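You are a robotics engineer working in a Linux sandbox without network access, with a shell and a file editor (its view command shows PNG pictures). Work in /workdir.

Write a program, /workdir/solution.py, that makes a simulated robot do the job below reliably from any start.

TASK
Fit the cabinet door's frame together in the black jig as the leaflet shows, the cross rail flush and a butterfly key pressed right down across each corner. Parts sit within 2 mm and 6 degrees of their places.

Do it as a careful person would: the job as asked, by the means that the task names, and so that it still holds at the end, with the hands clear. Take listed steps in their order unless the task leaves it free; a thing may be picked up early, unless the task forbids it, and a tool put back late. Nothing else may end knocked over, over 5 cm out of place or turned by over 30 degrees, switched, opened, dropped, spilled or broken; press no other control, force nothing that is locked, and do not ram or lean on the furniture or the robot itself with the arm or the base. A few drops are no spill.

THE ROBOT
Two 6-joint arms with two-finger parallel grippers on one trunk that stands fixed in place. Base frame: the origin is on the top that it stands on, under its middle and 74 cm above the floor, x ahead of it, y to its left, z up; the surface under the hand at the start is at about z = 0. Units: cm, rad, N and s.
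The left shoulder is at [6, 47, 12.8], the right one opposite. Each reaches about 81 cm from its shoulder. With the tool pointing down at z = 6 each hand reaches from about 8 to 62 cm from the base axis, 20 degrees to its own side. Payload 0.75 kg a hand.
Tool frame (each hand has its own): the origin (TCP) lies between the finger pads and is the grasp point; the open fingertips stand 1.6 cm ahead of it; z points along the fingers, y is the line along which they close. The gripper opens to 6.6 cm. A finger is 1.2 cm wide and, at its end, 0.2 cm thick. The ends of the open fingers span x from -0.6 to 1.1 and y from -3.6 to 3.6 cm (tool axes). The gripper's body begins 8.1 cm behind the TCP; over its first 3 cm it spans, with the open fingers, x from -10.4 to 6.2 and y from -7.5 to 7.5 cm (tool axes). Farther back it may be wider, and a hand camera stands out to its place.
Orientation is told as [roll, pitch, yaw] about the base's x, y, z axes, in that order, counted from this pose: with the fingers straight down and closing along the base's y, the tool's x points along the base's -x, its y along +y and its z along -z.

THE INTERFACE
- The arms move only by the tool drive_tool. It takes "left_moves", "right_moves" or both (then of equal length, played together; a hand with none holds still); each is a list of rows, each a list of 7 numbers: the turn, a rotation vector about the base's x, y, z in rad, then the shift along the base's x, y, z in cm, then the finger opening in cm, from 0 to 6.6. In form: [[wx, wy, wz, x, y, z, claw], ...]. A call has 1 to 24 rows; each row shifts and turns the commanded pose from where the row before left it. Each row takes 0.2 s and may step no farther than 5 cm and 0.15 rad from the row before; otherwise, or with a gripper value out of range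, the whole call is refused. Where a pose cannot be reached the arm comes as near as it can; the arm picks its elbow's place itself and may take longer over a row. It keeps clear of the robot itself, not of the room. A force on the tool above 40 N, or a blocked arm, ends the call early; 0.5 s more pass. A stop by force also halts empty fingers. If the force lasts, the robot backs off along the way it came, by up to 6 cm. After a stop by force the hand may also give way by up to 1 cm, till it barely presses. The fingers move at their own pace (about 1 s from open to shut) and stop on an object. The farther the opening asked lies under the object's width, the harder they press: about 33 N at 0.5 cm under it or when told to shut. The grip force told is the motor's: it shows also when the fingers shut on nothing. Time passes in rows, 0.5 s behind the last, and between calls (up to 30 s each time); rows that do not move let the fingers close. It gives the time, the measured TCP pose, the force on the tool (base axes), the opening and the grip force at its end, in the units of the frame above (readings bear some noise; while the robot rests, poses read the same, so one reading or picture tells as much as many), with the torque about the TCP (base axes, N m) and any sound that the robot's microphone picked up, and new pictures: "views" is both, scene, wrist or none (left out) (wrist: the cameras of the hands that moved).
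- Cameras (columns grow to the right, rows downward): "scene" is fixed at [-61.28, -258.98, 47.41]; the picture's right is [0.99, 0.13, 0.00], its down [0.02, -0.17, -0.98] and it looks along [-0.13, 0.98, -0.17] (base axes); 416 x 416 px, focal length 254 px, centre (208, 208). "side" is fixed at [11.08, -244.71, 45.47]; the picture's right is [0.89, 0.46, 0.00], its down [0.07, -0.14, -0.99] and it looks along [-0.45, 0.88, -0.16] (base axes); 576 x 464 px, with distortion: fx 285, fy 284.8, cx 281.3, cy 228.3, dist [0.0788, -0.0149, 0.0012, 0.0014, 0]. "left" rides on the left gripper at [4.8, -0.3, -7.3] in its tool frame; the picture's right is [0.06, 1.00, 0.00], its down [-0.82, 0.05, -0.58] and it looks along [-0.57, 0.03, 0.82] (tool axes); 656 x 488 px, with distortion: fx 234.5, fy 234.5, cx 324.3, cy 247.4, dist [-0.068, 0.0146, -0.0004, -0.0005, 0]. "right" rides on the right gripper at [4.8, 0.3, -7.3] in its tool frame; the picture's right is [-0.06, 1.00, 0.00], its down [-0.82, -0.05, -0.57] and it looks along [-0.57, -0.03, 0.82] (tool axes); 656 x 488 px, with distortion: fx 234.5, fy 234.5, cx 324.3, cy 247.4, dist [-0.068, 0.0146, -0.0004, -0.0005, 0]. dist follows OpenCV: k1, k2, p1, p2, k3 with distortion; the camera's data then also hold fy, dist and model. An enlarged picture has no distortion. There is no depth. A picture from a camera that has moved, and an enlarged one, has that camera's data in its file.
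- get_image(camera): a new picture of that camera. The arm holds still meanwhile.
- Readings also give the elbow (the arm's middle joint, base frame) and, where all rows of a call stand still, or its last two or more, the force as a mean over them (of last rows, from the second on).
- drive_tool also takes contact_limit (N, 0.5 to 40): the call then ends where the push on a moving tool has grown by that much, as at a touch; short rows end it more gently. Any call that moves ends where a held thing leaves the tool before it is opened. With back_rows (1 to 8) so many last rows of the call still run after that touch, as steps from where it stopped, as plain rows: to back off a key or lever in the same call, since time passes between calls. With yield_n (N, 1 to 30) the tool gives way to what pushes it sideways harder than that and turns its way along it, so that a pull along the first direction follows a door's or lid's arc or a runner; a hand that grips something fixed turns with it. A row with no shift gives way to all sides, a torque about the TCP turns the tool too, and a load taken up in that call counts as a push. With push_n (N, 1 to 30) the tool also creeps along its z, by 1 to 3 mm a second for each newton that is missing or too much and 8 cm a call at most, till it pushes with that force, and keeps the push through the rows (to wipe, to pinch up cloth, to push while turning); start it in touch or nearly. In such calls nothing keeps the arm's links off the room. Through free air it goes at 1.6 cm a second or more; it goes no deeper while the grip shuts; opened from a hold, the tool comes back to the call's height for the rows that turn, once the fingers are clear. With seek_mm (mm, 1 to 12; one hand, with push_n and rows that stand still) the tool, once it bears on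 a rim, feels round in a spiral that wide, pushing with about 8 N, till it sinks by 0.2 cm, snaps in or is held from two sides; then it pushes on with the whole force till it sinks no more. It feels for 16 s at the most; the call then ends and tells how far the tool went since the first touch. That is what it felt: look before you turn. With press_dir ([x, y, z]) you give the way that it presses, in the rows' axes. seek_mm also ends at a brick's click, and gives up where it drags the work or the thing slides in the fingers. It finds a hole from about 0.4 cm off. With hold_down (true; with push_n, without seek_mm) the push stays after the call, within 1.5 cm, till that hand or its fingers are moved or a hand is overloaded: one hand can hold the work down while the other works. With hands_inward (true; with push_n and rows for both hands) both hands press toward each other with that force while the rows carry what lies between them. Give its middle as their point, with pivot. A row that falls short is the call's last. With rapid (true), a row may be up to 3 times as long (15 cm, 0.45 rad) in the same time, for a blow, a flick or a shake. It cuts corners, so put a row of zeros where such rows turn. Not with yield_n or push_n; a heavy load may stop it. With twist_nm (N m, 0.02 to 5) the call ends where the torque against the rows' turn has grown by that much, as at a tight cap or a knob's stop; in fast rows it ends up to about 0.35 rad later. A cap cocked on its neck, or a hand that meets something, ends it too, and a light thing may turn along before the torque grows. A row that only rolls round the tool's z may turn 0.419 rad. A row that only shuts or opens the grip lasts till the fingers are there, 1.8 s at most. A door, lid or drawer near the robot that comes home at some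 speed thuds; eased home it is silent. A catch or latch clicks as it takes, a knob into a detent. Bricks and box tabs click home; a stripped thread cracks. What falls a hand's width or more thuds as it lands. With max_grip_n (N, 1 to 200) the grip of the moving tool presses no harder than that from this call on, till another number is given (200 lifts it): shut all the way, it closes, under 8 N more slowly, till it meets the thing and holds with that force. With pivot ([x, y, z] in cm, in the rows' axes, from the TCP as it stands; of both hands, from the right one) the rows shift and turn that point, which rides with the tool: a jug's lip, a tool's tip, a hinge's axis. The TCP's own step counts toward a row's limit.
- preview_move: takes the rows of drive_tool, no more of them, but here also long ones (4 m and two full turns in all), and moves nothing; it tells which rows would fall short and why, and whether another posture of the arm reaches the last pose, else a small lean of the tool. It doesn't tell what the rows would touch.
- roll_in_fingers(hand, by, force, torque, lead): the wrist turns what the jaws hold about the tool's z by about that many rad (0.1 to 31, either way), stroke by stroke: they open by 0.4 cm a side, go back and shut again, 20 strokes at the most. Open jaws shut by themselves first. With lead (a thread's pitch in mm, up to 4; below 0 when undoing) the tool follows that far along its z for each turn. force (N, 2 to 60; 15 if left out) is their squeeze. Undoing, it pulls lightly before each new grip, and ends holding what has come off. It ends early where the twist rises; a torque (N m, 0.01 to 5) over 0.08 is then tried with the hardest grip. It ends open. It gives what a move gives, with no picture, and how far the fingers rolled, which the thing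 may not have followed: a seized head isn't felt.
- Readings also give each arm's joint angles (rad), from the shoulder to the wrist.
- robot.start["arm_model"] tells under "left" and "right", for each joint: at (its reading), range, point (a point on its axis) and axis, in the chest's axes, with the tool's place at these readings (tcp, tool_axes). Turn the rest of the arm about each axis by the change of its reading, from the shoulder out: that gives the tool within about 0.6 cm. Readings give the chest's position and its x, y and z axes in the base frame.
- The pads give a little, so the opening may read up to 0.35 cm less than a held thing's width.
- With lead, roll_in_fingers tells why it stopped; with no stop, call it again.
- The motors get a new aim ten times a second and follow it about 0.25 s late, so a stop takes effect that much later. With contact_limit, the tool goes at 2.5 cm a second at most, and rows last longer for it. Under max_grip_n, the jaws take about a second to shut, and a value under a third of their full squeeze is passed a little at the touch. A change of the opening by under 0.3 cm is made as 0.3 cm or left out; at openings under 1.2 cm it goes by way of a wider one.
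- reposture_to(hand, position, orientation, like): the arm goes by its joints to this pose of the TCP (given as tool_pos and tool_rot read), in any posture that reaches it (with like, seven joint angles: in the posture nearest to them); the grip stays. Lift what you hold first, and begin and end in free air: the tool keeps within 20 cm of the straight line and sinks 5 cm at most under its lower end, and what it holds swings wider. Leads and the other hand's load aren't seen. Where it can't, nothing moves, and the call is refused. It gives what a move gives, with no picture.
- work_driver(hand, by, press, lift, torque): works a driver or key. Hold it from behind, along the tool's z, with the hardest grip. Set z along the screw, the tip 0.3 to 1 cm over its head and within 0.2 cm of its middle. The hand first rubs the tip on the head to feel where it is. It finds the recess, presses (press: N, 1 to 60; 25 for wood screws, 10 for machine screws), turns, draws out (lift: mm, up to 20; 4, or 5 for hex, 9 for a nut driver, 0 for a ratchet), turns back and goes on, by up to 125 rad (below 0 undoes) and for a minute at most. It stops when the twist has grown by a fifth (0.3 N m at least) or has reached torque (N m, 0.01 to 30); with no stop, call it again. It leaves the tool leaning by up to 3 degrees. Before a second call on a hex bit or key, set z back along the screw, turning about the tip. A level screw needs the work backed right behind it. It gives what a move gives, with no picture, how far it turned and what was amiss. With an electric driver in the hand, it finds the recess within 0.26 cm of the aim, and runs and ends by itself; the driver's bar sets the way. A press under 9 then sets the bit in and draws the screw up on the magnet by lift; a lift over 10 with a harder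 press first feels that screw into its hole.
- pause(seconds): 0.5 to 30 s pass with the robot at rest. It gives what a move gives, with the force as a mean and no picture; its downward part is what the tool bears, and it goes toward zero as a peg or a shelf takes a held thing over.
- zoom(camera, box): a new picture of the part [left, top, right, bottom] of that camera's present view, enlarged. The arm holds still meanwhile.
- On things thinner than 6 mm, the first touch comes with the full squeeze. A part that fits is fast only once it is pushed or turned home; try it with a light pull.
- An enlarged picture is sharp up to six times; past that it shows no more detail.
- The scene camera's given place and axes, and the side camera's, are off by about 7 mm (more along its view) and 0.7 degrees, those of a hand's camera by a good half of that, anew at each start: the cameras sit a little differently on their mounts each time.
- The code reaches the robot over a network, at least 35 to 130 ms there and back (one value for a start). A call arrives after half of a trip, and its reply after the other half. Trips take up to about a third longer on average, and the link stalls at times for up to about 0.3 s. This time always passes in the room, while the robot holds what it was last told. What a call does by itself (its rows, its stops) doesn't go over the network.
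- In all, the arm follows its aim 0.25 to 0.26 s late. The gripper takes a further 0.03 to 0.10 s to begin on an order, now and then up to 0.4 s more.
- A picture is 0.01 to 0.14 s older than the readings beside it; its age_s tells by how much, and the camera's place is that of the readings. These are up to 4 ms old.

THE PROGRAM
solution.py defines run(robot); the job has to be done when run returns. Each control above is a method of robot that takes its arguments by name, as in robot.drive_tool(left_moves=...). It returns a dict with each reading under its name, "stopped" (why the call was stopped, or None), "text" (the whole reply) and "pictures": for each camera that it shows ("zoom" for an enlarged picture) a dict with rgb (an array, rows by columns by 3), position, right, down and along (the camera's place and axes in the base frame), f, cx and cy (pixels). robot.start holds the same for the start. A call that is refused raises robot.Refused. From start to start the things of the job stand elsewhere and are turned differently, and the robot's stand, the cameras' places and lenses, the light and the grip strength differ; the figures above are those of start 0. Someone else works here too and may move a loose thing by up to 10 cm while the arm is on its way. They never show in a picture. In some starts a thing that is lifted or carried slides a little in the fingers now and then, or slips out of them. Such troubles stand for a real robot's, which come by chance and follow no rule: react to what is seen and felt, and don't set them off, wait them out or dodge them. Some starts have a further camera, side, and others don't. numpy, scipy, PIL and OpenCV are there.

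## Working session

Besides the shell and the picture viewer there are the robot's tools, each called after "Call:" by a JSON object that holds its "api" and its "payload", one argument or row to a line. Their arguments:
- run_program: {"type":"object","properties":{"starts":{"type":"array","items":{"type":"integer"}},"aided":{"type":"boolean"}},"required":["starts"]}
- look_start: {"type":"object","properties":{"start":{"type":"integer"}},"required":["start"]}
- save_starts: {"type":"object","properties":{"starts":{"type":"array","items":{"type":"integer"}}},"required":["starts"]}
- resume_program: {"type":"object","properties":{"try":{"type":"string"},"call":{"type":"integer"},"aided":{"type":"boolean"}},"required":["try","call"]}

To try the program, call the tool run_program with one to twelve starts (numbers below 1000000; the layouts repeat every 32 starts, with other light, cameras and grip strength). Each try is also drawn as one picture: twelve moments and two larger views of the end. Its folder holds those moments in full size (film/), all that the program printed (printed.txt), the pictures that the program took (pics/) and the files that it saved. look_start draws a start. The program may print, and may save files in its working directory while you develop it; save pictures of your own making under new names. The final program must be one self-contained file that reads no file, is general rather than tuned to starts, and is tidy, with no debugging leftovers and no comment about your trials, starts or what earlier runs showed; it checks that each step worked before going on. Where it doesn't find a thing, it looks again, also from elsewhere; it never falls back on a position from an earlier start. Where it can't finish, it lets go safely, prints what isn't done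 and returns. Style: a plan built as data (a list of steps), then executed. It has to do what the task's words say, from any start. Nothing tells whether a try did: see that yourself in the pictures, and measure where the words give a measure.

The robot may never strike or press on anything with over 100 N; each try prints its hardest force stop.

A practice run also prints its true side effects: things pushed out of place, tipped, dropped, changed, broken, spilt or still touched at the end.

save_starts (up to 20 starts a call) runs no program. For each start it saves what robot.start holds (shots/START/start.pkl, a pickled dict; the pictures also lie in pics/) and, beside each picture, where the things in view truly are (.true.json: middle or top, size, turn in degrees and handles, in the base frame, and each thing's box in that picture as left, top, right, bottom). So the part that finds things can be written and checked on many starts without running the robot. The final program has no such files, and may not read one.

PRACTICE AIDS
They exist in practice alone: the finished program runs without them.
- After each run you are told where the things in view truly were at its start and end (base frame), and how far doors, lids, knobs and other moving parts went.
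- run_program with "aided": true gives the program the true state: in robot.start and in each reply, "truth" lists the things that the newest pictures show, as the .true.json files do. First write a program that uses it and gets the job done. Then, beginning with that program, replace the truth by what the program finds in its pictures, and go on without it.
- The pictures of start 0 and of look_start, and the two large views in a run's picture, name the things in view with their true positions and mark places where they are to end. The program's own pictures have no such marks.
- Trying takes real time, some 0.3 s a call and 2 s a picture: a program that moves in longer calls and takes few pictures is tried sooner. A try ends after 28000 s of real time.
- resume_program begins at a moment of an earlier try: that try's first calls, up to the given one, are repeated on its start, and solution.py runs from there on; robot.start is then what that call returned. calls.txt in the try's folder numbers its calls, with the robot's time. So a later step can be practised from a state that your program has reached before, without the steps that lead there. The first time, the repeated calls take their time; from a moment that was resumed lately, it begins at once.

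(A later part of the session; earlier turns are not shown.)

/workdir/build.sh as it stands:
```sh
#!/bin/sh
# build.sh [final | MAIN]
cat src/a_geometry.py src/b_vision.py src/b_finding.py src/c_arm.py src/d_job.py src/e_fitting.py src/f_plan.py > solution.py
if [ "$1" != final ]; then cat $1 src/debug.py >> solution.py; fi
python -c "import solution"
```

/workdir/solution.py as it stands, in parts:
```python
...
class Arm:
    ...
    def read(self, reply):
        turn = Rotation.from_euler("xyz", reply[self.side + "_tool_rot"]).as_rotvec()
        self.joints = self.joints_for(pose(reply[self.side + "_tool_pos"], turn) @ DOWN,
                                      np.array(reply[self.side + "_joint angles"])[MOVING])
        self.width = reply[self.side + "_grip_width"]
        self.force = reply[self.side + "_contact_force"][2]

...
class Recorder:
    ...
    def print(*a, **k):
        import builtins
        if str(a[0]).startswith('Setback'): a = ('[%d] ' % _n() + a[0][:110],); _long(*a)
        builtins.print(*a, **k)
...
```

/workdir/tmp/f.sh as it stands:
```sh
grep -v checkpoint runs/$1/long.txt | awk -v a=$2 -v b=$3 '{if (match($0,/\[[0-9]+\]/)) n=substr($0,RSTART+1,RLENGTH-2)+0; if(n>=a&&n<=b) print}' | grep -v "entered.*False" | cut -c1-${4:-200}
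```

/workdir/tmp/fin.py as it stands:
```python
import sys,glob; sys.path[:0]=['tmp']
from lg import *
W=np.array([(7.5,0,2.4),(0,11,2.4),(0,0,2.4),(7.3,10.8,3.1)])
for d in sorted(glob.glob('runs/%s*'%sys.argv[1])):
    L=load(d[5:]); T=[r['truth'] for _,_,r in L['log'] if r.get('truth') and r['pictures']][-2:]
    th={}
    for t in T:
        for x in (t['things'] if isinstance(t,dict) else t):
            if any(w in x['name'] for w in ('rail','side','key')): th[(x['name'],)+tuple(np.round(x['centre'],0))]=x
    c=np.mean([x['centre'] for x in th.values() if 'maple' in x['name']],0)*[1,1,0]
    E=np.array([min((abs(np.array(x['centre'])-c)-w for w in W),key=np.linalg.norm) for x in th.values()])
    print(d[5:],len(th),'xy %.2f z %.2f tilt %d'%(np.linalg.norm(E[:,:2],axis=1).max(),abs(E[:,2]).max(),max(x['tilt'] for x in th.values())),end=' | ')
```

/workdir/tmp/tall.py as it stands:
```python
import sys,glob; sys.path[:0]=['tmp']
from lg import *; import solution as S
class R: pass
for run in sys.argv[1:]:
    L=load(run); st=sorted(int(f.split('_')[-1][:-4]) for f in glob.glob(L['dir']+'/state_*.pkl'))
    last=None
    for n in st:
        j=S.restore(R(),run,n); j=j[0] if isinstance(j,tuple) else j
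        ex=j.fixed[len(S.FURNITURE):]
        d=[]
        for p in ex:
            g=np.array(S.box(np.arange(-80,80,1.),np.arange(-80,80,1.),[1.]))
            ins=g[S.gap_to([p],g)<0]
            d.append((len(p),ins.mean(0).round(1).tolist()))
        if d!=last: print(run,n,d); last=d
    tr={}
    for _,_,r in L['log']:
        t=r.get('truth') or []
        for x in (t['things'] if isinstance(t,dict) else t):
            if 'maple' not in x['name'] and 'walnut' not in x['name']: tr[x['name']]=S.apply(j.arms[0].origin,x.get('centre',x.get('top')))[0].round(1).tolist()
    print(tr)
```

Call:
{"api": "run_program", "payload": {
  "starts": [192,160,171,203,204,205,206,207,208,209,210,211],
  "aided": true
}}

```text
start 192: the program ran to its end; ended at 977 s after 659 calls; force stops 0; side effects: none; picture: runs/067_start192/film.png
truly, at the start (base frame, cm): long maple rail middle [34.6, 17.5, 0.9], turned 175.0 degrees; long maple rail middle [37.6, 25.2, 0.9], turned 1.0 degrees; short maple side middle [28.0, -26.0, 0.9], turned -5.0 degrees; short maple side middle [39.4, -33.7, 0.9], turned 172.0 degrees; walnut cross rail middle [28.7, 37.5, 0.9], turned 178.0 degrees; walnut butterfly key middle [25.3, -38.2, 1.0], turned 110.0 degrees; walnut butterfly key middle [22.2, -44.6, 1.0], turned 51.0 degrees; walnut butterfly key middle [35.6, -47.3, 1.0], turned 120.0 degrees; walnut butterfly key middle [43.3, -39.6, 1.0], turned 5.0 degrees; cabinet door leaflet middle [62.0, -3.3, 13.3], turned -89.0 degrees
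truly, at the end (base frame, cm): long maple rail middle [28.5, -4.9, 2.4], turned -90.0 degrees; long maple rail middle [43.5, -4.9, 2.4], turned 90.0 degrees; short maple side middle [36.0, -16.0, 2.4], turned 0.0 degrees; short maple side middle [36.0, 6.0, 2.4], turned -180.0 degrees; walnut cross rail middle [36.0, -4.9, 2.4], turned -180.0 degrees; walnut butterfly key middle [43.3, -15.8, 3.1], turned -135.0 degrees; walnut butterfly key middle [28.7, -15.7, 3.1], turned 134.0 degrees; walnut butterfly key middle [43.3, 5.9, 3.1], turned 135.0 degrees; walnut butterfly key middle [28.7, 5.8, 3.1], turned -135.0 degrees; worn sanding sleeve middle [38.0, 61.0, 12.4], turned -90.0 degrees; cabinet door leaflet middle [62.0, -3.3, 13.3], turned -89.0 degrees; new sanding sleeve middle [31.0, 43.5, 3.8], turned -90.0 degrees; blue scrap tray middle [34.0, 83.5, 1.8], turned -90.0 degrees
[71] survey llsscbbbb tall 2 cal [6, 6]
l9/0 l8/0 l8/0 s9/0 s14/0 s13/1 c9/0 c12/2 b8/0 b9/1 b6/0 b9/2 b10/0 The frame is fitted together.
calls 659 real 682 s, cpu 59 s

start 160: the program ran to its end; ended at 1037 s after 720 calls; force stops 0; side effects: none; picture: runs/067_start160/film.png
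truly, at the start (base frame, cm): long maple rail middle [34.6, 17.5, 0.9], turned 175.0 degrees; long maple rail middle [37.6, 25.2, 0.9], turned 1.0 degrees; short maple side middle [28.0, -26.0, 0.9], turned -5.0 degrees; short maple side middle [39.4, -33.7, 0.9], turned 172.0 degrees; walnut cross rail middle [28.7, 37.5, 0.9], turned 178.0 degrees; walnut butterfly key middle [25.3, -38.2, 1.0], turned 110.0 degrees; walnut butterfly key middle [22.2, -44.6, 1.0], turned 51.0 degrees; walnut butterfly key middle [35.6, -47.4, 1.0], turned 120.0 degrees; walnut butterfly key middle [43.2, -39.6, 1.0], turned 5.0 degrees; cabinet door leaflet middle [62.0, -3.3, 13.3], turned -89.0 degrees; new sanding sleeve middle [31.0, 43.5, 3.8], turned -90.0 degrees
truly, at the end (base frame, cm): long maple rail middle [28.5, -5.0, 2.4], turned -90.0 degrees; long maple rail middle [43.5, -4.9, 2.4], turned 90.0 degrees; short maple side middle [36.0, -16.0, 2.4], turned 0.0 degrees; short maple side middle [36.0, 6.0, 2.4], turned 180.0 degrees; walnut cross rail middle [36.0, -5.0, 2.4], turned 0.0 degrees; walnut butterfly key middle [28.7, 5.8, 3.1], turned 47.0 degrees; walnut butterfly key middle [28.7, -15.8, 3.1], turned 135.0 degrees; walnut butterfly key middle [43.3, -15.8, 3.1], turned 46.0 degrees; walnut butterfly key middle [43.3, 5.9, 3.1], turned 136.0 degrees; worn sanding sleeve middle [38.0, 61.0, 12.4], turned -90.0 degrees; cabinet door leaflet middle [62.0, -3.3, 13.3], turned -89.0 degrees; new sanding sleeve middle [31.0, 43.5, 3.8], turned -90.0 degrees; blue scrap tray middle [34.0, 83.5, 1.8], turned -90.0 degrees
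[71] survey llsscbbbb tall 2 cal [6, 6]
l9/0 l16/2 l8/0 s21/0 s15/3 [292] Setback in 'fit the right side': the short side is no longer where it was
[337] survey scbbbb tall 2 cal [10, 8]
s13/0 c8/0 c12/0 b11/0 b8/1 b6/0 b11/0 b11/1 The frame is fitted together.
calls 720 real 752 s, cpu 67 s

start 171: the program ran to its end; ended at 1219 s after 789 calls; force stops 0; side effects: none; picture: runs/067_start171/film.png
truly, at the start (base frame, cm): long maple rail middle [30.6, 14.2, 0.9], turned -2.0 degrees; long maple rail middle [35.1, 22.2, 0.9], turned -3.0 degrees; short maple side middle [40.3, -25.9, 0.9], turned 10.0 degrees; short maple side middle [10.0, -27.1, 0.9], turned 137.0 degrees; walnut cross rail middle [43.7, 37.4, 0.9], turned 113.0 degrees; walnut butterfly key middle [34.7, -36.7, 1.0], turned 55.0 degrees; walnut butterfly key middle [39.8, -35.0, 1.0], turned 46.0 degrees; walnut butterfly key middle [27.7, -36.5, 1.0], turned -71.0 degrees; walnut butterfly key middle [60.2, -35.3, 1.0], turned 44.0 degrees; cabinet door leaflet middle [62.0, -3.9, 13.3], turned -90.0 degrees; new sanding sleeve middle [31.0, 43.5, 3.8], turned -90.0 degrees
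truly, at the end (base frame, cm): long maple rail middle [28.5, -5.0, 2.4], turned -90.0 degrees; long maple rail middle [43.5, -4.9, 2.4], turned 90.0 degrees; short maple side middle [35.9, -16.0, 2.4], turned 0.0 degrees; short maple side middle [36.0, 6.0, 2.4], turned -180.0 degrees; walnut cross rail middle [36.0, -5.0, 2.4], turned 180.0 degrees; walnut butterfly key middle [43.3, 5.9, 3.1], turned 135.0 degrees; walnut butterfly key middle [28.7, 5.9, 3.1], turned -136.0 degrees; walnut butterfly key middle [43.3, -15.8, 3.1], turned 45.0 degrees; walnut butterfly key middle [28.7, -15.8, 3.1], turned -45.0 degrees; worn sanding sleeve middle [38.0, 61.0, 12.4], turned -90.0 degrees; cabinet door leaflet middle [62.0, -3.9, 13.3], turned -90.0 degrees; blue scrap tray middle [34.0, 83.5, 1.8], turned -90.0 degrees; new sanding sleeve middle [31.0, 43.5, 3.8], turned -90.0 degrees
[71] survey llsscbbbb tall 2 cal [6, 6]
l9/0 [126] Setback in 'fit the far rail': the right arm was stopped (stopped in row 4 (right hand): the held thing left t
[175] survey llsscbbbb tall 2 cal [6, 8]
l10/0 [230] Setback in 'fit the near rail': the left arm was stopped (stopped in row 6 (left hand): the held thing left th
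[278] survey lsscbbbb tall 2 cal [8, 10]
l8/0 s10/0 s12/0 s13/0 c15/0 c12/1 b9/0 b8/0 b11/0 b10/1 b10/0 The frame is fitted together.
calls 789 real 846 s, cpu 125 s

start 203: the program ran to its end; ended at 1088 s after 713 calls; force stops 0; side effects: none; picture: runs/067_start203/film.png
truly, at the start (base frame, cm): long maple rail middle [30.6, 14.2, 0.9], turned -2.0 degrees; long maple rail middle [35.1, 22.2, 0.9], turned -3.0 degrees; short maple side middle [40.3, -25.9, 0.9], turned 10.0 degrees; short maple side middle [10.0, -27.1, 0.9], turned 137.0 degrees; walnut cross rail middle [43.7, 37.4, 0.9], turned 113.0 degrees; walnut butterfly key middle [34.7, -36.7, 1.0], turned 55.0 degrees; walnut butterfly key middle [39.9, -35.0, 1.0], turned 46.0 degrees; walnut butterfly key middle [27.7, -36.5, 1.0], turned -71.0 degrees; walnut butterfly key middle [60.2, -35.3, 1.0], turned 44.0 degrees; cabinet door leaflet middle [62.0, -3.8, 13.3], turned -90.0 degrees; new sanding sleeve middle [31.0, 43.5, 3.8], turned -90.0 degrees
truly, at the end (base frame, cm): long maple rail middle [28.5, -5.0, 2.4], turned -90.0 degrees; long maple rail middle [43.5, -5.0, 2.4], turned 90.0 degrees; short maple side middle [36.0, -16.0, 2.4], turned 0.0 degrees; short maple side middle [36.0, 6.0, 2.4], turned -180.0 degrees; walnut cross rail middle [36.0, -5.0, 2.4], turned 0.0 degrees; walnut butterfly key middle [43.2, 5.9, 3.1], turned 135.0 degrees; walnut butterfly key middle [43.3, -15.8, 3.1], turned 46.0 degrees; walnut butterfly key middle [28.7, 5.8, 3.1], turned -134.0 degrees; walnut butterfly key middle [28.7, -15.9, 3.1], turned -45.0 degrees; worn sanding sleeve middle [38.0, 61.0, 12.4], turned -90.0 degrees; cabinet door leaflet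 middle [62.0, -3.8, 13.3], turned -90.0 degrees; blue scrap tray middle [34.0, 83.5, 1.8], turned -90.0 degrees; new sanding sleeve middle [31.0, 43.5, 3.8], turned -90.0 degrees
[71] survey llsscbbbb tall 2 cal [6, 6]
l9/0 l12/0 l8/0 s9/0 s17/0 [279] Setback in 'fit the right side': the short side is no longer where it was
[324] survey scbbbb tall 2 cal [10, 8]
s12/0 c10/0 c12/0 b9/0 b13/3 b5/0 b10/0 b10/1 The frame is fitted together.
calls 713 real 755 s, cpu 69 s

start 204: the program ran to its end; ended at 988 s after 643 calls; force stops 0; side effects: none; picture: runs/067_start204/film.png
truly, at the start (base frame, cm): long maple rail middle [17.7, 20.4, 0.9], turned -1.0 degrees; long maple rail middle [18.9, 26.4, 0.9], turned -1.0 degrees; short maple side middle [46.3, -32.5, 0.9], turned -69.0 degrees; short maple side middle [21.1, -20.9, 0.9], turned -6.0 degrees; walnut cross rail middle [31.5, 38.6, 0.9], turned 23.0 degrees; walnut butterfly key middle [22.5, -37.5, 1.0], turned 92.0 degrees; walnut butterfly key middle [29.6, -47.5, 1.0], turned -82.0 degrees; cabinet door leaflet middle [51.6, 1.1, 13.3], turned -88.0 degrees
truly, at the end (base frame, cm): long maple rail middle [18.5, 0.0, 2.4], turned -90.0 degrees; long maple rail middle [33.5, 0.0, 2.4], turned 90.0 degrees; short maple side middle [26.0, -11.0, 2.4], turned 0.0 degrees; short maple side middle [26.0, 11.0, 2.4], turned -180.0 degrees; walnut cross rail middle [26.0, 0.0, 2.4], turned 0.0 degrees; walnut butterfly key middle [33.3, 10.8, 3.1], turned 135.0 degrees; walnut butterfly key middle [18.7, 10.8, 3.1], turned 45.0 degrees; walnut butterfly key middle [33.3, -10.8, 3.1], turned -135.0 degrees; walnut butterfly key middle [18.7, -10.8, 3.1], turned 135.0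 degrees; spindle knob middle [28.0, 66.0, 18.7], turned -90.0 degrees; worn sanding sleeve middle [28.0, 66.0, 12.4], turned -90.0 degrees; new sanding sleeve middle [21.0, 48.5, 3.8], turned -90.0 degrees; cabinet door leaflet middle [51.6, 1.1, 13.3], turned -88.0 degrees; blue scrap tray middle [24.0, 88.5, 1.8], turned -90.0 degrees; sanding machine leaflet middle [52.4, 87.5, 13.3], turned -90.0 degrees
[71] survey llsscbbbb tall 2 cal [6, 6]
l10/2 l10/0 s8/0 s14/2 s27/2 c12/4 b9/0 b10/1 b8/0 b9/1 b8/1 b9/1 The frame is fitted together.
calls 643 real 694 s, cpu 57 s

start 205: the program ran to its end; ended at 1367 s after 829 calls; force stops 0; side effects: none; picture: runs/067_start205/film.png
truly, at the start (base frame, cm): long maple rail middle [27.7, 22.0, 0.9], turned -176.0 degrees; long maple rail middle [36.0, 32.0, 0.9], turned -12.0 degrees; short maple side middle [31.4, -41.1, 0.9], turned 42.0 degrees; short maple side middle [26.5, -28.1, 0.9], turned 179.0 degrees; walnut cross rail middle [38.2, 43.9, 0.9], turned 19.0 degrees; walnut butterfly key middle [20.5, -35.4, 1.0], turned 98.0 degrees; walnut butterfly key middle [25.2, -20.1, 1.0], turned 98.0 degrees; walnut butterfly key middle [31.2, -22.9, 1.0], turned -2.0 degrees; walnut butterfly key middle [52.1, -28.5, 1.0], turned 132.0 degrees; cabinet door leaflet middle [57.4, 0.0, 13.3], turned -90.0 degrees; new sanding sleeve middle [26.0, 48.5, 3.8], turned -90.0 degrees
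truly, at the end (base frame, cm): long maple rail middle [23.5, 0.0, 2.4], turned -90.0 degrees; long maple rail middle [38.5, -0.1, 2.4], turned 90.0 degrees; short maple side middle [31.0, 11.0, 2.4], turned -180.0 degrees; short maple side middle [31.0, -11.0, 2.4], turned 0.0 degrees; walnut cross rail middle [31.0, -0.1, 2.4], turned 0.0 degrees; walnut butterfly key middle [38.3, 10.8, 3.1], turned -46.0 degrees; walnut butterfly key middle [23.7, 10.8, 3.1], turned 46.0 degrees; walnut butterfly key middle [38.3, -10.8, 3.1], turned 44.0 degrees; walnut butterfly key middle [23.7, -10.7, 3.1], turned 135.0 degrees; spindle knob middle [33.0, 66.0, 18.7], turned -90.0 degrees; clamping washer middle [33.0, 66.0, 17.0], turned -90.0 degrees; worn sanding sleeve middle [33.0, 66.0, 12.4], turned -90.0 degrees; new sanding sleeve middle [26.0, 48.5, 3.8], turned -90.0 degrees; cabinet door leaflet middle [57.4, 0.0, 13.3], turned -90.0 degrees; blue scrap tray middle [29.0, 88.5, 1.8], turned -90.0 degrees; sanding machine leaflet middle [57.4, 87.5, 13.3], turned -90.0 degrees
[72] survey llsscbbbb tall 2 cal [6, 6]
l9/0 l8/0 [164] Setback in 'fit the left side': the right arm was stopped (stopped in row 10 (right hand): the held thing left
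[212] survey sscbbbb tall 2 cal [10, 8]
[212] TURN short side 2
[215] Setback in 'fit the left side': the short side is no longer where it was
[262] survey sscbbbb tall 2 cal [10, 8]
[262] TURN short side 2
[335] Setback in 'fit the left side': the left arm was stopped (stopped in row 5 (left hand): the held thing left th
[382] survey sscbbbb tall 2 cal [14, 8]
s17/0 s14/1 c11/3 b11/0 b10/0 b8/0 b11/1 b9/0 b11/0 The frame is fitted together.
calls 829 real 1029 s, cpu 173 s

start 206: the program ran to its end; ended at 1519 s after 933 calls; force stops 0; side effects: none; picture: runs/067_start206/film.png
truly, at the start (base frame, cm): long maple rail middle [37.2, 18.4, 0.9], turned 0.0 degrees; long maple rail middle [29.3, 24.2, 0.9], turned 179.0 degrees; short maple side middle [28.8, -30.0, 0.9], turned -83.0 degrees; short maple side middle [16.8, -19.8, 0.9], turned -63.0 degrees; walnut cross rail middle [29.1, 34.7, 0.9], turned 156.0 degrees; walnut butterfly key middle [22.0, -38.9, 1.0], turned 35.0 degrees; walnut butterfly key middle [39.0, -31.5, 1.0], turned -53.0 degrees; walnut butterfly key middle [53.0, -48.3, 1.0], turned -118.0 degrees; walnut butterfly key middle [62.1, -33.8, 1.0], turned 62.0 degrees; cabinet door leaflet middle [61.6, -6.5, 13.3], turned -88.0 degrees; new sanding sleeve middle [31.0, 43.5, 3.8], turned -90.0 degrees
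truly, at the end (base frame, cm): long maple rail middle [28.5, -5.0, 2.4], turned -90.0 degrees; long maple rail middle [43.5, -5.0, 2.4], turned 90.0 degrees; short maple side middle [36.0, 6.0, 2.4], turned 180.0 degrees; short maple side middle [36.0, -16.0, 2.4], turned 0.0 degrees; walnut cross rail middle [36.0, -5.0, 2.4], turned 180.0 degrees; walnut butterfly key middle [43.3, -15.8, 3.1], turned 44.0 degrees; walnut butterfly key middle [28.7, 5.8, 3.1], turned -137.0 degrees; walnut butterfly key middle [43.3, 5.8, 3.1], turned -47.0 degrees; walnut butterfly key middle [28.7, -15.8, 3.1], turned -47.0 degrees; worn sanding sleeve middle [38.0, 61.0, 12.4], turned -90.0 degrees; cabinet door leaflet middle [61.6, -6.5, 13.3], turned -88.0 degrees; blue scrap tray middle [34.0, 83.5, 1.8], turned -90.0 degrees; new sanding sleeve middle [31.0, 43.5, 3.8], turned -90.0 degrees
[71] survey llsscbbbb tall 2 cal [6, 6]
l12/0 l7/0 l10/0 s11/0 s12/0 s24/2 c11/0 [379] Setback in 'fit the cross rail': the right arm was stopped (stopped in row 6 (right hand): the held thing left
[428] survey cbbbb tall 2 cal [10, 12]
[428] TURN cross rail -1
[488] Setback in 'fit the cross rail': no hand can take the cross rail to its place
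[540] survey cbbbb tall 3 cal [10, 18]
c12/3 b10/0 b8/1 b7/0 b9/0 b17/10 b14/0 b10/0 The frame is fitted together.
calls 933 real 1116 s, cpu 214 s

start 207: the program ran to its end; ended at 1041 s after 681 calls; force stops 0; side effects: none; picture: runs/067_start207/film.png
truly, at the start (base frame, cm): long maple rail middle [30.3, 23.4, 0.9], turned 1.0 degrees; long maple rail middle [27.2, 31.5, 0.9], turned 1.0 degrees; short maple side middle [31.8, -22.1, 0.9], turned 6.0 degrees; short maple side middle [37.4, -31.7, 0.9], turned -179.0 degrees; walnut cross rail middle [39.4, 42.6, 0.9], turned 148.0 degrees; walnut butterfly key middle [30.0, -45.9, 1.0], turned -102.0 degrees; walnut butterfly key middle [28.4, -40.2, 1.0], turned 142.0 degrees; cabinet door leaflet middle [57.4, 0.0, 13.3], turned -90.0 degrees
truly, at the end (base frame, cm): long maple rail middle [38.5, 0.0, 2.4], turned 90.0 degrees; long maple rail middle [23.5, 0.1, 2.4], turned -90.0 degrees; short maple side middle [31.1, -11.0, 2.4], turned 0.0 degrees; short maple side middle [31.0, 11.0, 2.4], turned -180.0 degrees; walnut cross rail middle [31.0, 0.0, 2.4], turned -180.0 degrees; walnut butterfly key middle [38.4, -10.8, 3.1], turned -135.0 degrees; walnut butterfly key middle [23.8, -10.8, 3.1], turned 135.0 degrees; walnut butterfly key middle [23.7, 10.9, 3.1], turned -134.0 degrees; walnut butterfly key middle [38.3, 10.8, 3.1], turned -45.0 degrees; worn sanding sleeve middle [33.0, 66.0, 12.4], turned -90.0 degrees; new sanding sleeve middle [26.0, 48.5, 3.8], turned -90.0 degrees; cabinet door leaflet middle [57.4, 0.0, 13.3], turned -90.0 degrees; blue scrap tray middle [29.0, 88.5, 1.8], turned -90.0 degrees; sanding machine leaflet middle [57.3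, 87.5, 13.3], turned -90.0 degrees
[71] survey llsscbbbb tall 2 cal [6, 6]
l8/0 l10/0 s9/0 s13/0 s21/1 c12/4 b10/0 b13/4 b11/0 b10/1 b10/2 b9/0 b11/1 The frame is fitted together.
calls 681 real 830 s, cpu 104 s

start 208: the program ran to its end; ended at 959 s after 655 calls; force stops 0; side effects: none; picture: runs/067_start208/film.png
truly, at the start (base frame, cm): long maple rail middle [30.5, 20.4, 0.9], turned 0.0 degrees; long maple rail middle [27.0, 27.1, 0.9], turned 2.0 degrees; short maple side middle [13.9, -7.2, 0.9], turned -83.0 degrees; short maple side middle [3.2, -27.5, 0.9], turned -23.0 degrees; walnut cross rail middle [26.6, 41.4, 0.9], turned -171.0 degrees; walnut butterfly key middle [17.2, -39.5, 1.0], turned -63.0 degrees; walnut butterfly key middle [37.2, -25.3, 1.0], turned -66.0 degrees; walnut butterfly key middle [42.0, -32.9, 1.0], turned -44.0 degrees; walnut butterfly key middle [37.0, -41.0, 1.0], turned -162.0 degrees; cabinet door leaflet middle [55.8, -5.0, 13.3], turned -92.0 degrees; new sanding sleeve middle [26.0, 48.5, 3.8], turned -90.0 degrees
truly, at the end (base frame, cm): long maple rail middle [23.5, 0.0, 2.4], turned -90.0 degrees; long maple rail middle [38.5, 0.1, 2.4], turned 90.0 degrees; short maple side middle [31.0, 11.0, 2.4], turned -180.0 degrees; short maple side middle [31.1, -11.0, 2.4], turned 0.0 degrees; walnut cross rail middle [31.0, 0.1, 2.4], turned -180.0 degrees; walnut butterfly key middle [23.8, -10.8, 3.1], turned 135.0 degrees; walnut butterfly key middle [38.3, -10.7, 3.1], turned 46.0 degrees; walnut butterfly key middle [23.7, 10.8, 3.1], turned 45.0 degrees; walnut butterfly key middle [38.3, 10.9, 3.1], turned 135.0 degrees; spindle knob middle [33.0, 66.0, 18.7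], turned -90.0 degrees; worn sanding sleeve middle [33.0, 66.0, 12.4], turned -90.0 degrees; new sanding sleeve middle [26.0, 48.5, 3.8], turned -90.0 degrees; cabinet door leaflet middle [55.8, -5.0, 13.3], turned -92.0 degrees; blue scrap tray middle [29.0, 88.5, 1.8], turned -90.0 degrees
[72] survey llsscbbbb tall 2 cal [6, 6]
l14/0 l11/0 s15/0 s26/1 c11/1 b14/0 b9/1 b10/0 b12/3 b9/2 b11/3 b10/0 The frame is fitted together.
calls 655 real 808 s, cpu 103 s

start 209: the program ran to its end; ended at 1023 s after 670 calls; force stops 0; side effects: none; picture: runs/067_start209/film.png
truly, at the start (base frame, cm): long maple rail middle [34.5, 15.5, 0.9], turned -1.0 degrees; long maple rail middle [35.7, 26.0, 0.9], turned -10.0 degrees; short maple side middle [38.1, -26.5, 0.9], turned -2.0 degrees; short maple side middle [37.0, -32.9, 0.9], turned 2.0 degrees; walnut cross rail middle [42.4, 40.1, 0.9], turned 98.0 degrees; walnut butterfly key middle [19.9, -45.3, 1.0], turned -15.0 degrees; walnut butterfly key middle [33.3, -39.5, 1.0], turned 38.0 degrees; walnut butterfly key middle [49.9, -35.2, 1.0], turned -57.0 degrees; cabinet door leaflet middle [61.5, -2.9, 13.3], turned -89.0 degrees; new sanding sleeve middle [31.0, 43.5, 3.8], turned -90.0 degrees
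truly, at the end (base frame, cm): long maple rail middle [43.5, -5.0, 2.4], turned 90.0 degrees; long maple rail middle [28.5, -5.0, 2.4], turned -90.0 degrees; short maple side middle [36.0, -16.0, 2.4], turned 0.0 degrees; short maple side middle [36.0, 6.0, 2.4], turned -180.0 degrees; walnut cross rail middle [36.0, -5.0, 2.4], turned 180.0 degrees; walnut butterfly key middle [43.3, 5.8, 3.1], turned 135.0 degrees; walnut butterfly key middle [28.7, -15.8, 3.1], turned 135.0 degrees; walnut butterfly key middle [28.6, 5.8, 3.1], turned 45.0 degrees; walnut butterfly key middle [43.3, -15.9, 3.1], turned -135.0 degrees; worn sanding sleeve middle [38.0, 61.0, 12.4], turned -90.0 degrees; cabinet door leaflet middle [61.5, -2.9, 13.3], turned -89.0 degrees; blue scrap tray middle [34.0, 83.5, 1.8], turned -90.0 degrees; new sanding sleeve middle [31.0, 43.5, 3.8], turned -90.0 degrees
[71] survey llsscbbbb tall 2 cal [6, 6]
l9/0 l9/0 l8/0 s9/0 s16/0 s13/1 c10/0 c11/0 b9/3 b6/0 b16/1 b8/0 b12/0 The frame is fitted together.
calls 670 real 826 s, cpu 104 s

start 210: the program ran to its end; ended at 976 s after 631 calls; force stops 0; side effects: none; picture: runs/067_start210/film.png
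truly, at the start (base frame, cm): long maple rail middle [33.5, 20.7, 0.9], turned 8.0 degrees; long maple rail middle [35.3, 31.2, 0.9], turned 0.0 degrees; short maple side middle [13.3, -7.7, 0.9], turned 96.0 degrees; short maple side middle [30.1, -21.7, 0.9], turned 162.0 degrees; walnut cross rail middle [35.4, 40.9, 0.9], turned 12.0 degrees; walnut butterfly key middle [30.1, -39.5, 1.0], turned -109.0 degrees; walnut butterfly key middle [55.1, -25.9, 1.0], turned -23.0 degrees; cabinet door leaflet middle [61.8, -0.3, 13.3], turned -89.0 degrees; new sanding sleeve middle [31.0, 48.5, 3.8], turned -90.0 degrees
truly, at the end (base frame, cm): long maple rail middle [43.5, -0.1, 2.4], turned 90.0 degrees; long maple rail middle [28.5, 0.0, 2.4], turned -90.0 degrees; short maple side middle [36.1, 11.0, 2.4], turned 180.0 degrees; short maple side middle [35.9, -11.0, 2.4], turned 0.0 degrees; walnut cross rail middle [36.0, 0.0, 2.4], turned 0.0 degrees; walnut butterfly key middle [28.7, 10.8, 3.1], turned 45.0 degrees; walnut butterfly key middle [43.3, -10.8, 3.1], turned -137.0 degrees; walnut butterfly key middle [43.3, 10.8, 3.1], turned 134.0 degrees; walnut butterfly key middle [28.6, -10.8, 3.1], turned 134.0 degrees; spindle knob middle [38.0, 66.0, 18.7], turned -90.0 degrees; clamping washer middle [38.0, 66.0, 17.0], turned -90.0 degrees; worn sanding sleeve middle [38.0, 66.0, 12.4], turned -90.0 degrees; new sanding sleeve middle [31.0, 48.5, 3.8], turned -90.0 degrees; cabinet door leaflet middle [61.8, -0.3, 13.3], turned -89.0 degrees; blue scrap tray middle [34.0, 88.5, 1.8], turned -90.0 degrees
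[72] survey llsscbbbb tall 2 cal [6, 6]
l14/0 l8/0 s12/0 s20/1 c9/0 b9/0 b9/2 b10/0 b11/0 b9/1 b10/0 b8/0 The frame is fitted together.
calls 631 real 808 s, cpu 104 s

start 211: the program ran to its end; ended at 872 s after 600 calls; force stops 0; side effects: none; picture: runs/067_start211/film.png
truly, at the start (base frame, cm): long maple rail middle [36.5, 10.2, 0.9], turned -9.0 degrees; long maple rail middle [53.3, 21.1, 0.9], turned 179.0 degrees; short maple side middle [16.2, -22.9, 0.9], turned 101.0 degrees; short maple side middle [39.9, -33.2, 0.9], turned -33.0 degrees; walnut cross rail middle [25.5, 28.1, 0.9], turned 3.0 degrees; walnut butterfly key middle [23.8, -42.2, 1.0], turned -91.0 degrees; walnut butterfly key middle [34.1, -56.8, 1.0], turned 129.0 degrees; walnut butterfly key middle [52.8, -37.7, 1.0], turned 7.0 degrees; spindle knob middle [38.0, 56.0, 18.7], turned -90.0 degrees; clamping washer middle [38.0, 56.0, 17.0], turned -90.0 degrees; worn sanding sleeve middle [38.0, 56.0, 12.4], turned -90.0 degrees; new sanding sleeve middle [31.0, 38.5, 3.8], turned -90.0 degrees; blue scrap tray middle [34.0, 78.5, 1.8], turned -90.0 degrees; sanding machine leaflet middle [62.3, 77.5, 13.3], turned -90.0 degrees
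truly, at the end (base frame, cm): long maple rail middle [28.5, -10.1, 2.4], turned -90.0 degrees; long maple rail middle [43.5, -10.0, 2.4], turned 90.0 degrees; short maple side middle [36.0, -21.0, 2.4], turned 0.0 degrees; short maple side middle [36.0, 1.0, 2.4], turned -180.0 degrees; walnut cross rail middle [36.0, -10.0, 2.4], turned 1.0 degrees; walnut butterfly key middle [28.7, -20.8, 3.1], turned 135.0 degrees; walnut butterfly key middle [28.7, 0.8, 3.1], turned -135.0 degrees; walnut butterfly key middle [43.3, 0.8, 3.1], turned -45.0 degrees; walnut butterfly key middle [43.3, -20.8, 3.1], turned 46.0 degrees; spindle knob middle [38.0, 56.0, 18.7], turned -90.0 degrees; worn sanding sleeve middle [38.0, 56.0, 12.4], turned -90.0 degrees; cabinet door leaflet middle [62.4, -10.0, 13.3], turned -90.0 degrees; blue scrap tray middle [34.0, 78.5, 1.8], turned -90.0 degrees; new sanding sleeve middle [31.0, 38.5, 3.8], turned -90.0 degrees
[71] survey llsscbbbb tall 3 cal [6, 6]
l10/0 l7/0 l9/0 s18/0 s15/2 c8/0 c14/0 b8/1 b8/1 b12/1 b10/0 The frame is fitted together.
calls 600 real 624 s, cpu 54 s
```

```bash
cd /workdir; python tmp/fin.py 067; sh tmp/f.sh 067_start206 365 590 240; python tmp/tall.py 067_start206 067_start211 | grep -v "^{"
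```

```text
067_start160 9 xy 0.07 z 0.00 tilt 0 | 067_start171 9 xy 0.08 z 0.00 tilt 0 | 067_start192 9 xy 0.05 z 0.00 tilt 0 | 067_start203 9 xy 0.14 z 0.00 tilt 0 | 067_start204 9 xy 0.00 z 0.00 tilt 0 | 067_start205 9 xy 0.13 z 0.00 tilt 0 | 067_start206 9 xy 0.00 z 0.00 tilt 0 | 067_start207 9 xy 0.08 z 0.00 tilt 0 | 067_start208 9 xy 0.08 z 0.00 tilt 0 | 067_start209 9 xy 0.10 z 0.00 tilt 0 | 067_start210 9 xy 0.10 z 0.00 tilt 0 | 067_start211 9 xy 0.07 z 0.00 tilt 0 |   [365] locate C0.95/265 0.33 0.20 -0.24 0.00
  [372] locate C0.86/249 -0.17 0.06 0.26 0.00
  [379] STOPPED stopped in row 6 (right hand): the held thing left the tool; the commanded pose is now the measured one
[379] Setback in 'fit the cross rail': the right arm was stopped (stopped in row 6 (right hand): the held thing left
  [428] search cross rail -20 5 4 cpu 18 -20.2 3.3 -0.2 t1.49
[428] survey cbbbb tall 2 cal [10, 12]
[428] TURN cross rail -1
  handover left cost 0.4 | lean 0.15 spot 0.0 | lean -0.00 spot 3.0 -6 6 19
  [433] locate C0.85/294 -0.13 -0.16 -0.50 -0.00
  [439] locate C0.85/267 0.06 0.07 0.34 0.00
  [447] load w 1.68 C0.64/170 C0.84/166 0.123 -0.272 0.069 0.022 0.003 0.059
  [449] load w 1.68 C0.74/167 C0.81/167 -0.014 0.039 -0.017 -0.004 0.001 -0.012
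  [452] locate C0.87/294 -0.26 0.33 0.10 0.03
  [454] locate C0.87/294 -0.03 0.03 -0.02 -0.00
  [461] load w 2.5 C0.90/230 C0.90/231 -0.145 0.010 -0.301 -0.004 0.013 0.008
  [488] search cross rail -21 -15 -1 cpu 23 -20.3 -15.7 1.0 t2.98
[488] Setback in 'fit the cross rail': no hand can take the cross rail to its place
  [536] search cross rail -20 -16 1 cpu 17 -20.4 -15.8 -1.3 t0.05
  [540] search cross rail -21 -15 -1 cpu 17 -20.4 -15.8 -1.3 t0.05
[540] survey cbbbb tall 3 cal [10, 18]
[540] cross rail right span 2.6 cost 0.0 lean 0.00 spot 0.0 
  [544] locate C0.81/268 -0.02 0.18 -0.26 0.00
  [550] locate C0.94/253 -0.01 0.02 0.03 -0.00
  [559] load w 2.5 C0.37/177 C0.90/183 -0.011 -0.174 0.077 0.000 0.018 -0.001
  [561] load w 2.5 C0.88/182 C0.89/182 -0.002 -0.012 -0.052 -0.004 -0.006 -0.000
  [561] gauge J0.83/75 R1.00/80 R1.00/5 0.071 -0.017 0.038 0.000 0.000 -0.002
  [575] settle True n 12 wig 3 0.5,1.0,12.6(-1) -0.6,-2.1,11.5(1) 0.4,1.2,8.7(0) -0.3,0.4,8.7(3) -0.3,0.1,8.4(5) -0.6,-0.1,8.2*(6) -0.4,-0.3,8.3*(7) 0.4,-2.2,2.2*(2) -0 10 -12 F 1 5 5
  [579] entered cross rail C0.82/251 C0.80/256 C0.86/257 -0.08 0.22 0.17 0.14 0.00 -0.01 True
067_start206 71 [(5, [25.1, -2.0, 1.0]), (18, [-4.8, 48.2, 1.0])]
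067_start206 423 [(5, [25.1, -1.4, 1.0]), (18, [-4.7, 48.3, 1.0])]
067_start206 532 [(5, [25.1, -1.4, 1.0]), (18, [-5.4, 48.4, 1.0]), (18, [-3.5, 50.5, 1.0])]
067_start211 71 [(5, [26.0, 0.0, 1.0]), (18, [-5.7, 48.2, 1.0]), (18, [-3.8, 49.8, 1.0])]
```

```bash
cd /workdir && cp -r src tmp/src_067 && ./build.sh final && awk 'length>100' solution.py; wc solution.py; python -m pyflakes solution.py 2>&1 | head; grep -nE "open\(|pickle|truth|debug|trial|start [0-9]|TODO|print\(" solution.py; python - <<'E'
import ast,re
s=open('/workdir/solution.py').read(); t=ast.parse(s)
names=set()
for n in ast.walk(t):
    if isinstance(n,(ast.FunctionDef,ast.ClassDef)): names.add(n.name)
for n in t.body:
    if isinstance(n,ast.Assign):
        for x in ast.walk(n.targets[0]):
            if isinstance(x,ast.Name): names.add(x.id)
print('used once:',[k for k in names if len(re.findall(r'\b'+k+r'\b',s))<2])
E
grep -n "#" solution.py | grep -v -- "-----" | cut -c1-150; md5sum solution.py
```

```text
 1720 10076 83905 solution.py
python3.13: No module named pyflakes
1711:            print(f"Setback in '{step.name}': {trouble}")
1715:        print("The frame is fitted together.")
1717:    print("Not done:", "; ".join(step.name for step in to_do() if step not in (FREE_HANDS, SURVEY)))
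used once: ['run']
143:FACES = np.array([(0, 0, 1), (0, 0, -1), (0, 1, 0), (0, -1, 0)])  # that a part can lie on
188:KEY_INSET = 2.2  # of a key's middle from the door's edges
244:SANDER = [upright(rectangle((-9.5, 14), (55, 79)), TABLE_Z, 8),  # the machine next to the jig
393:    frame: np.ndarray        # the shape's pose
394:    information: np.ndarray  # inverse covariance of a twist in the shape's frame
395:    score: float             # the share of its visible edge points that the pictures bear out
396:    count: int               # how many edge points are visible
478:    yaw: float   # of the hand against the part
479:    span: float  # the part's width between the fingers
480:    slack: tuple = (0.4, 0.1, 0.4, 0.012, 0.08, 0.012)  # how it may shift and turn there
489:    approach: tuple               # the stations on its way in, as (y, z) from its place
490:    grips: tuple                  # the first serves to fit it, the others only to lay it elsewhere
491:    grip_spots: tuple = (0,)      # where along it the fingers may hold it
492:    grip_height: float = 0.45     # of the fingertips over its underside
493:    most_lean: float = 0.75       # of the hand, about the line along which the fingers close
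494:    turns: tuple = (0,)           # the turns about the vertical that leave it the same
495:    tight_way: float = np.pi / 2  # the direction in which its fit is the closest
496:    guided: tuple = (0.7, 0.7)    # from how far over it on its place guides it, along x and y
497:    home: tuple = (0.18, 0.3)     # how far over its place it may be let go, at first and at last
498:    proud: float = 0              # how far it may stand out for a press to take it home
499:    falls: tuple = BAR_FALLS      # the turns that a fall may leave it with
505:# A side comes in from outside, just over the stops, so that its mitres push the rails into line.
523:    seen: Fit = None  # by which it was found
659:MOVING = [0, 1, 3, 4, 5, 6]  # of the seven joints in the readings
660:REACH = 45  # at which the shoulder's sag and friction are given; they grow with it
661:SAG = np.array([0, -0.018, -0.013, 0, 0, 0])  # a joint's lag under the arm's weight
663:FRICTION = np.array([0.004, 0.011, 0.009, 0.002, 0.002, 0.002])  # a joint's lag behind its aim
664:STIFFNESS = 25000  # of the big joints, in N cm per rad
665:MOST_TRIM = np.array([0.3, 0.3, 0, 0, 0, 0.03])  # by which the wrist is aimed past its goal
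666:# Spread of the calibration: base shift and turn, joint offsets, camera shift and turn.
669:AMPLE_PLAY, LEAST_PLAY = 0.07, 0.02  # to a joint's limit: where the arm works, and on its way
694:        self.mishaps = []  # poses of the tool at which something went wrong
696:    # Kinematics
778:    # Readings and pictures
813:    # Moves
989:# The room that the robot keeps its arms out of, in the base frame: around its post and shoulders.
993:# Where the left hand looks at the table, in the base frame; the right hand mirrors it.
997:JIG_FLOOR = box([0], (0, 5, -5), [0])  # spots where a part can change hands
998:BACK = pose((0, 0, -7))  # a hand's retreat from a part that the other one holds
999:HOVER = 4.2  # of the lowest point of hand or load, while the camera measures
1007:    sits_in: tuple = ()  # the slots whose parts hold it, if the jig doesn't
1047:    grasp: np.ndarray  # the tool's pose in the part's frame
1082:        self.working = list(self.arms)  # those that aren't parked; the last has any load
1092:    # Getting about
1126:    # Getting to know the table
1234:    # Choosing
1263:            if kind is KEY and tilt_of(part.frame) > 0.7:  # either of its faces may serve as top
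1273:            costs[:, 0] += 2 * overhead * (kind is KEY)  # the camera would see no flank to go by
1336:FLUSH = 0.2  # by how much a pressed part may stand above its place
1344:        self.load, self.grip = None, None  # the part that is held, in the tool's frame, and how
1347:    # Picking up
1385:    # Measuring
1396:            margin = -0.1  # its ends, right at the pads, tell how far off it is
1398:        swivel = np.r_[0, 0, 0, 0.15 * abs(self.load.frame[1, :3])]  # between the pads
1432:    # Putting down
1449:            free = place[:2, :2][:, -miss[2] > guided]  # the directions that are left to the arm
1526:    # Turning over
1558:    # Checking
1595:    # Steps
1676:    action: object  # a method of Joiner
1691:MOST_SETBACKS = 6  # in any one step
1697:    troubles = Trouble, robot.Refused, ValueError  # the last where a measurement has no solution
6e5c193d32c3766c72506310e5eb61ad  solution.py
```

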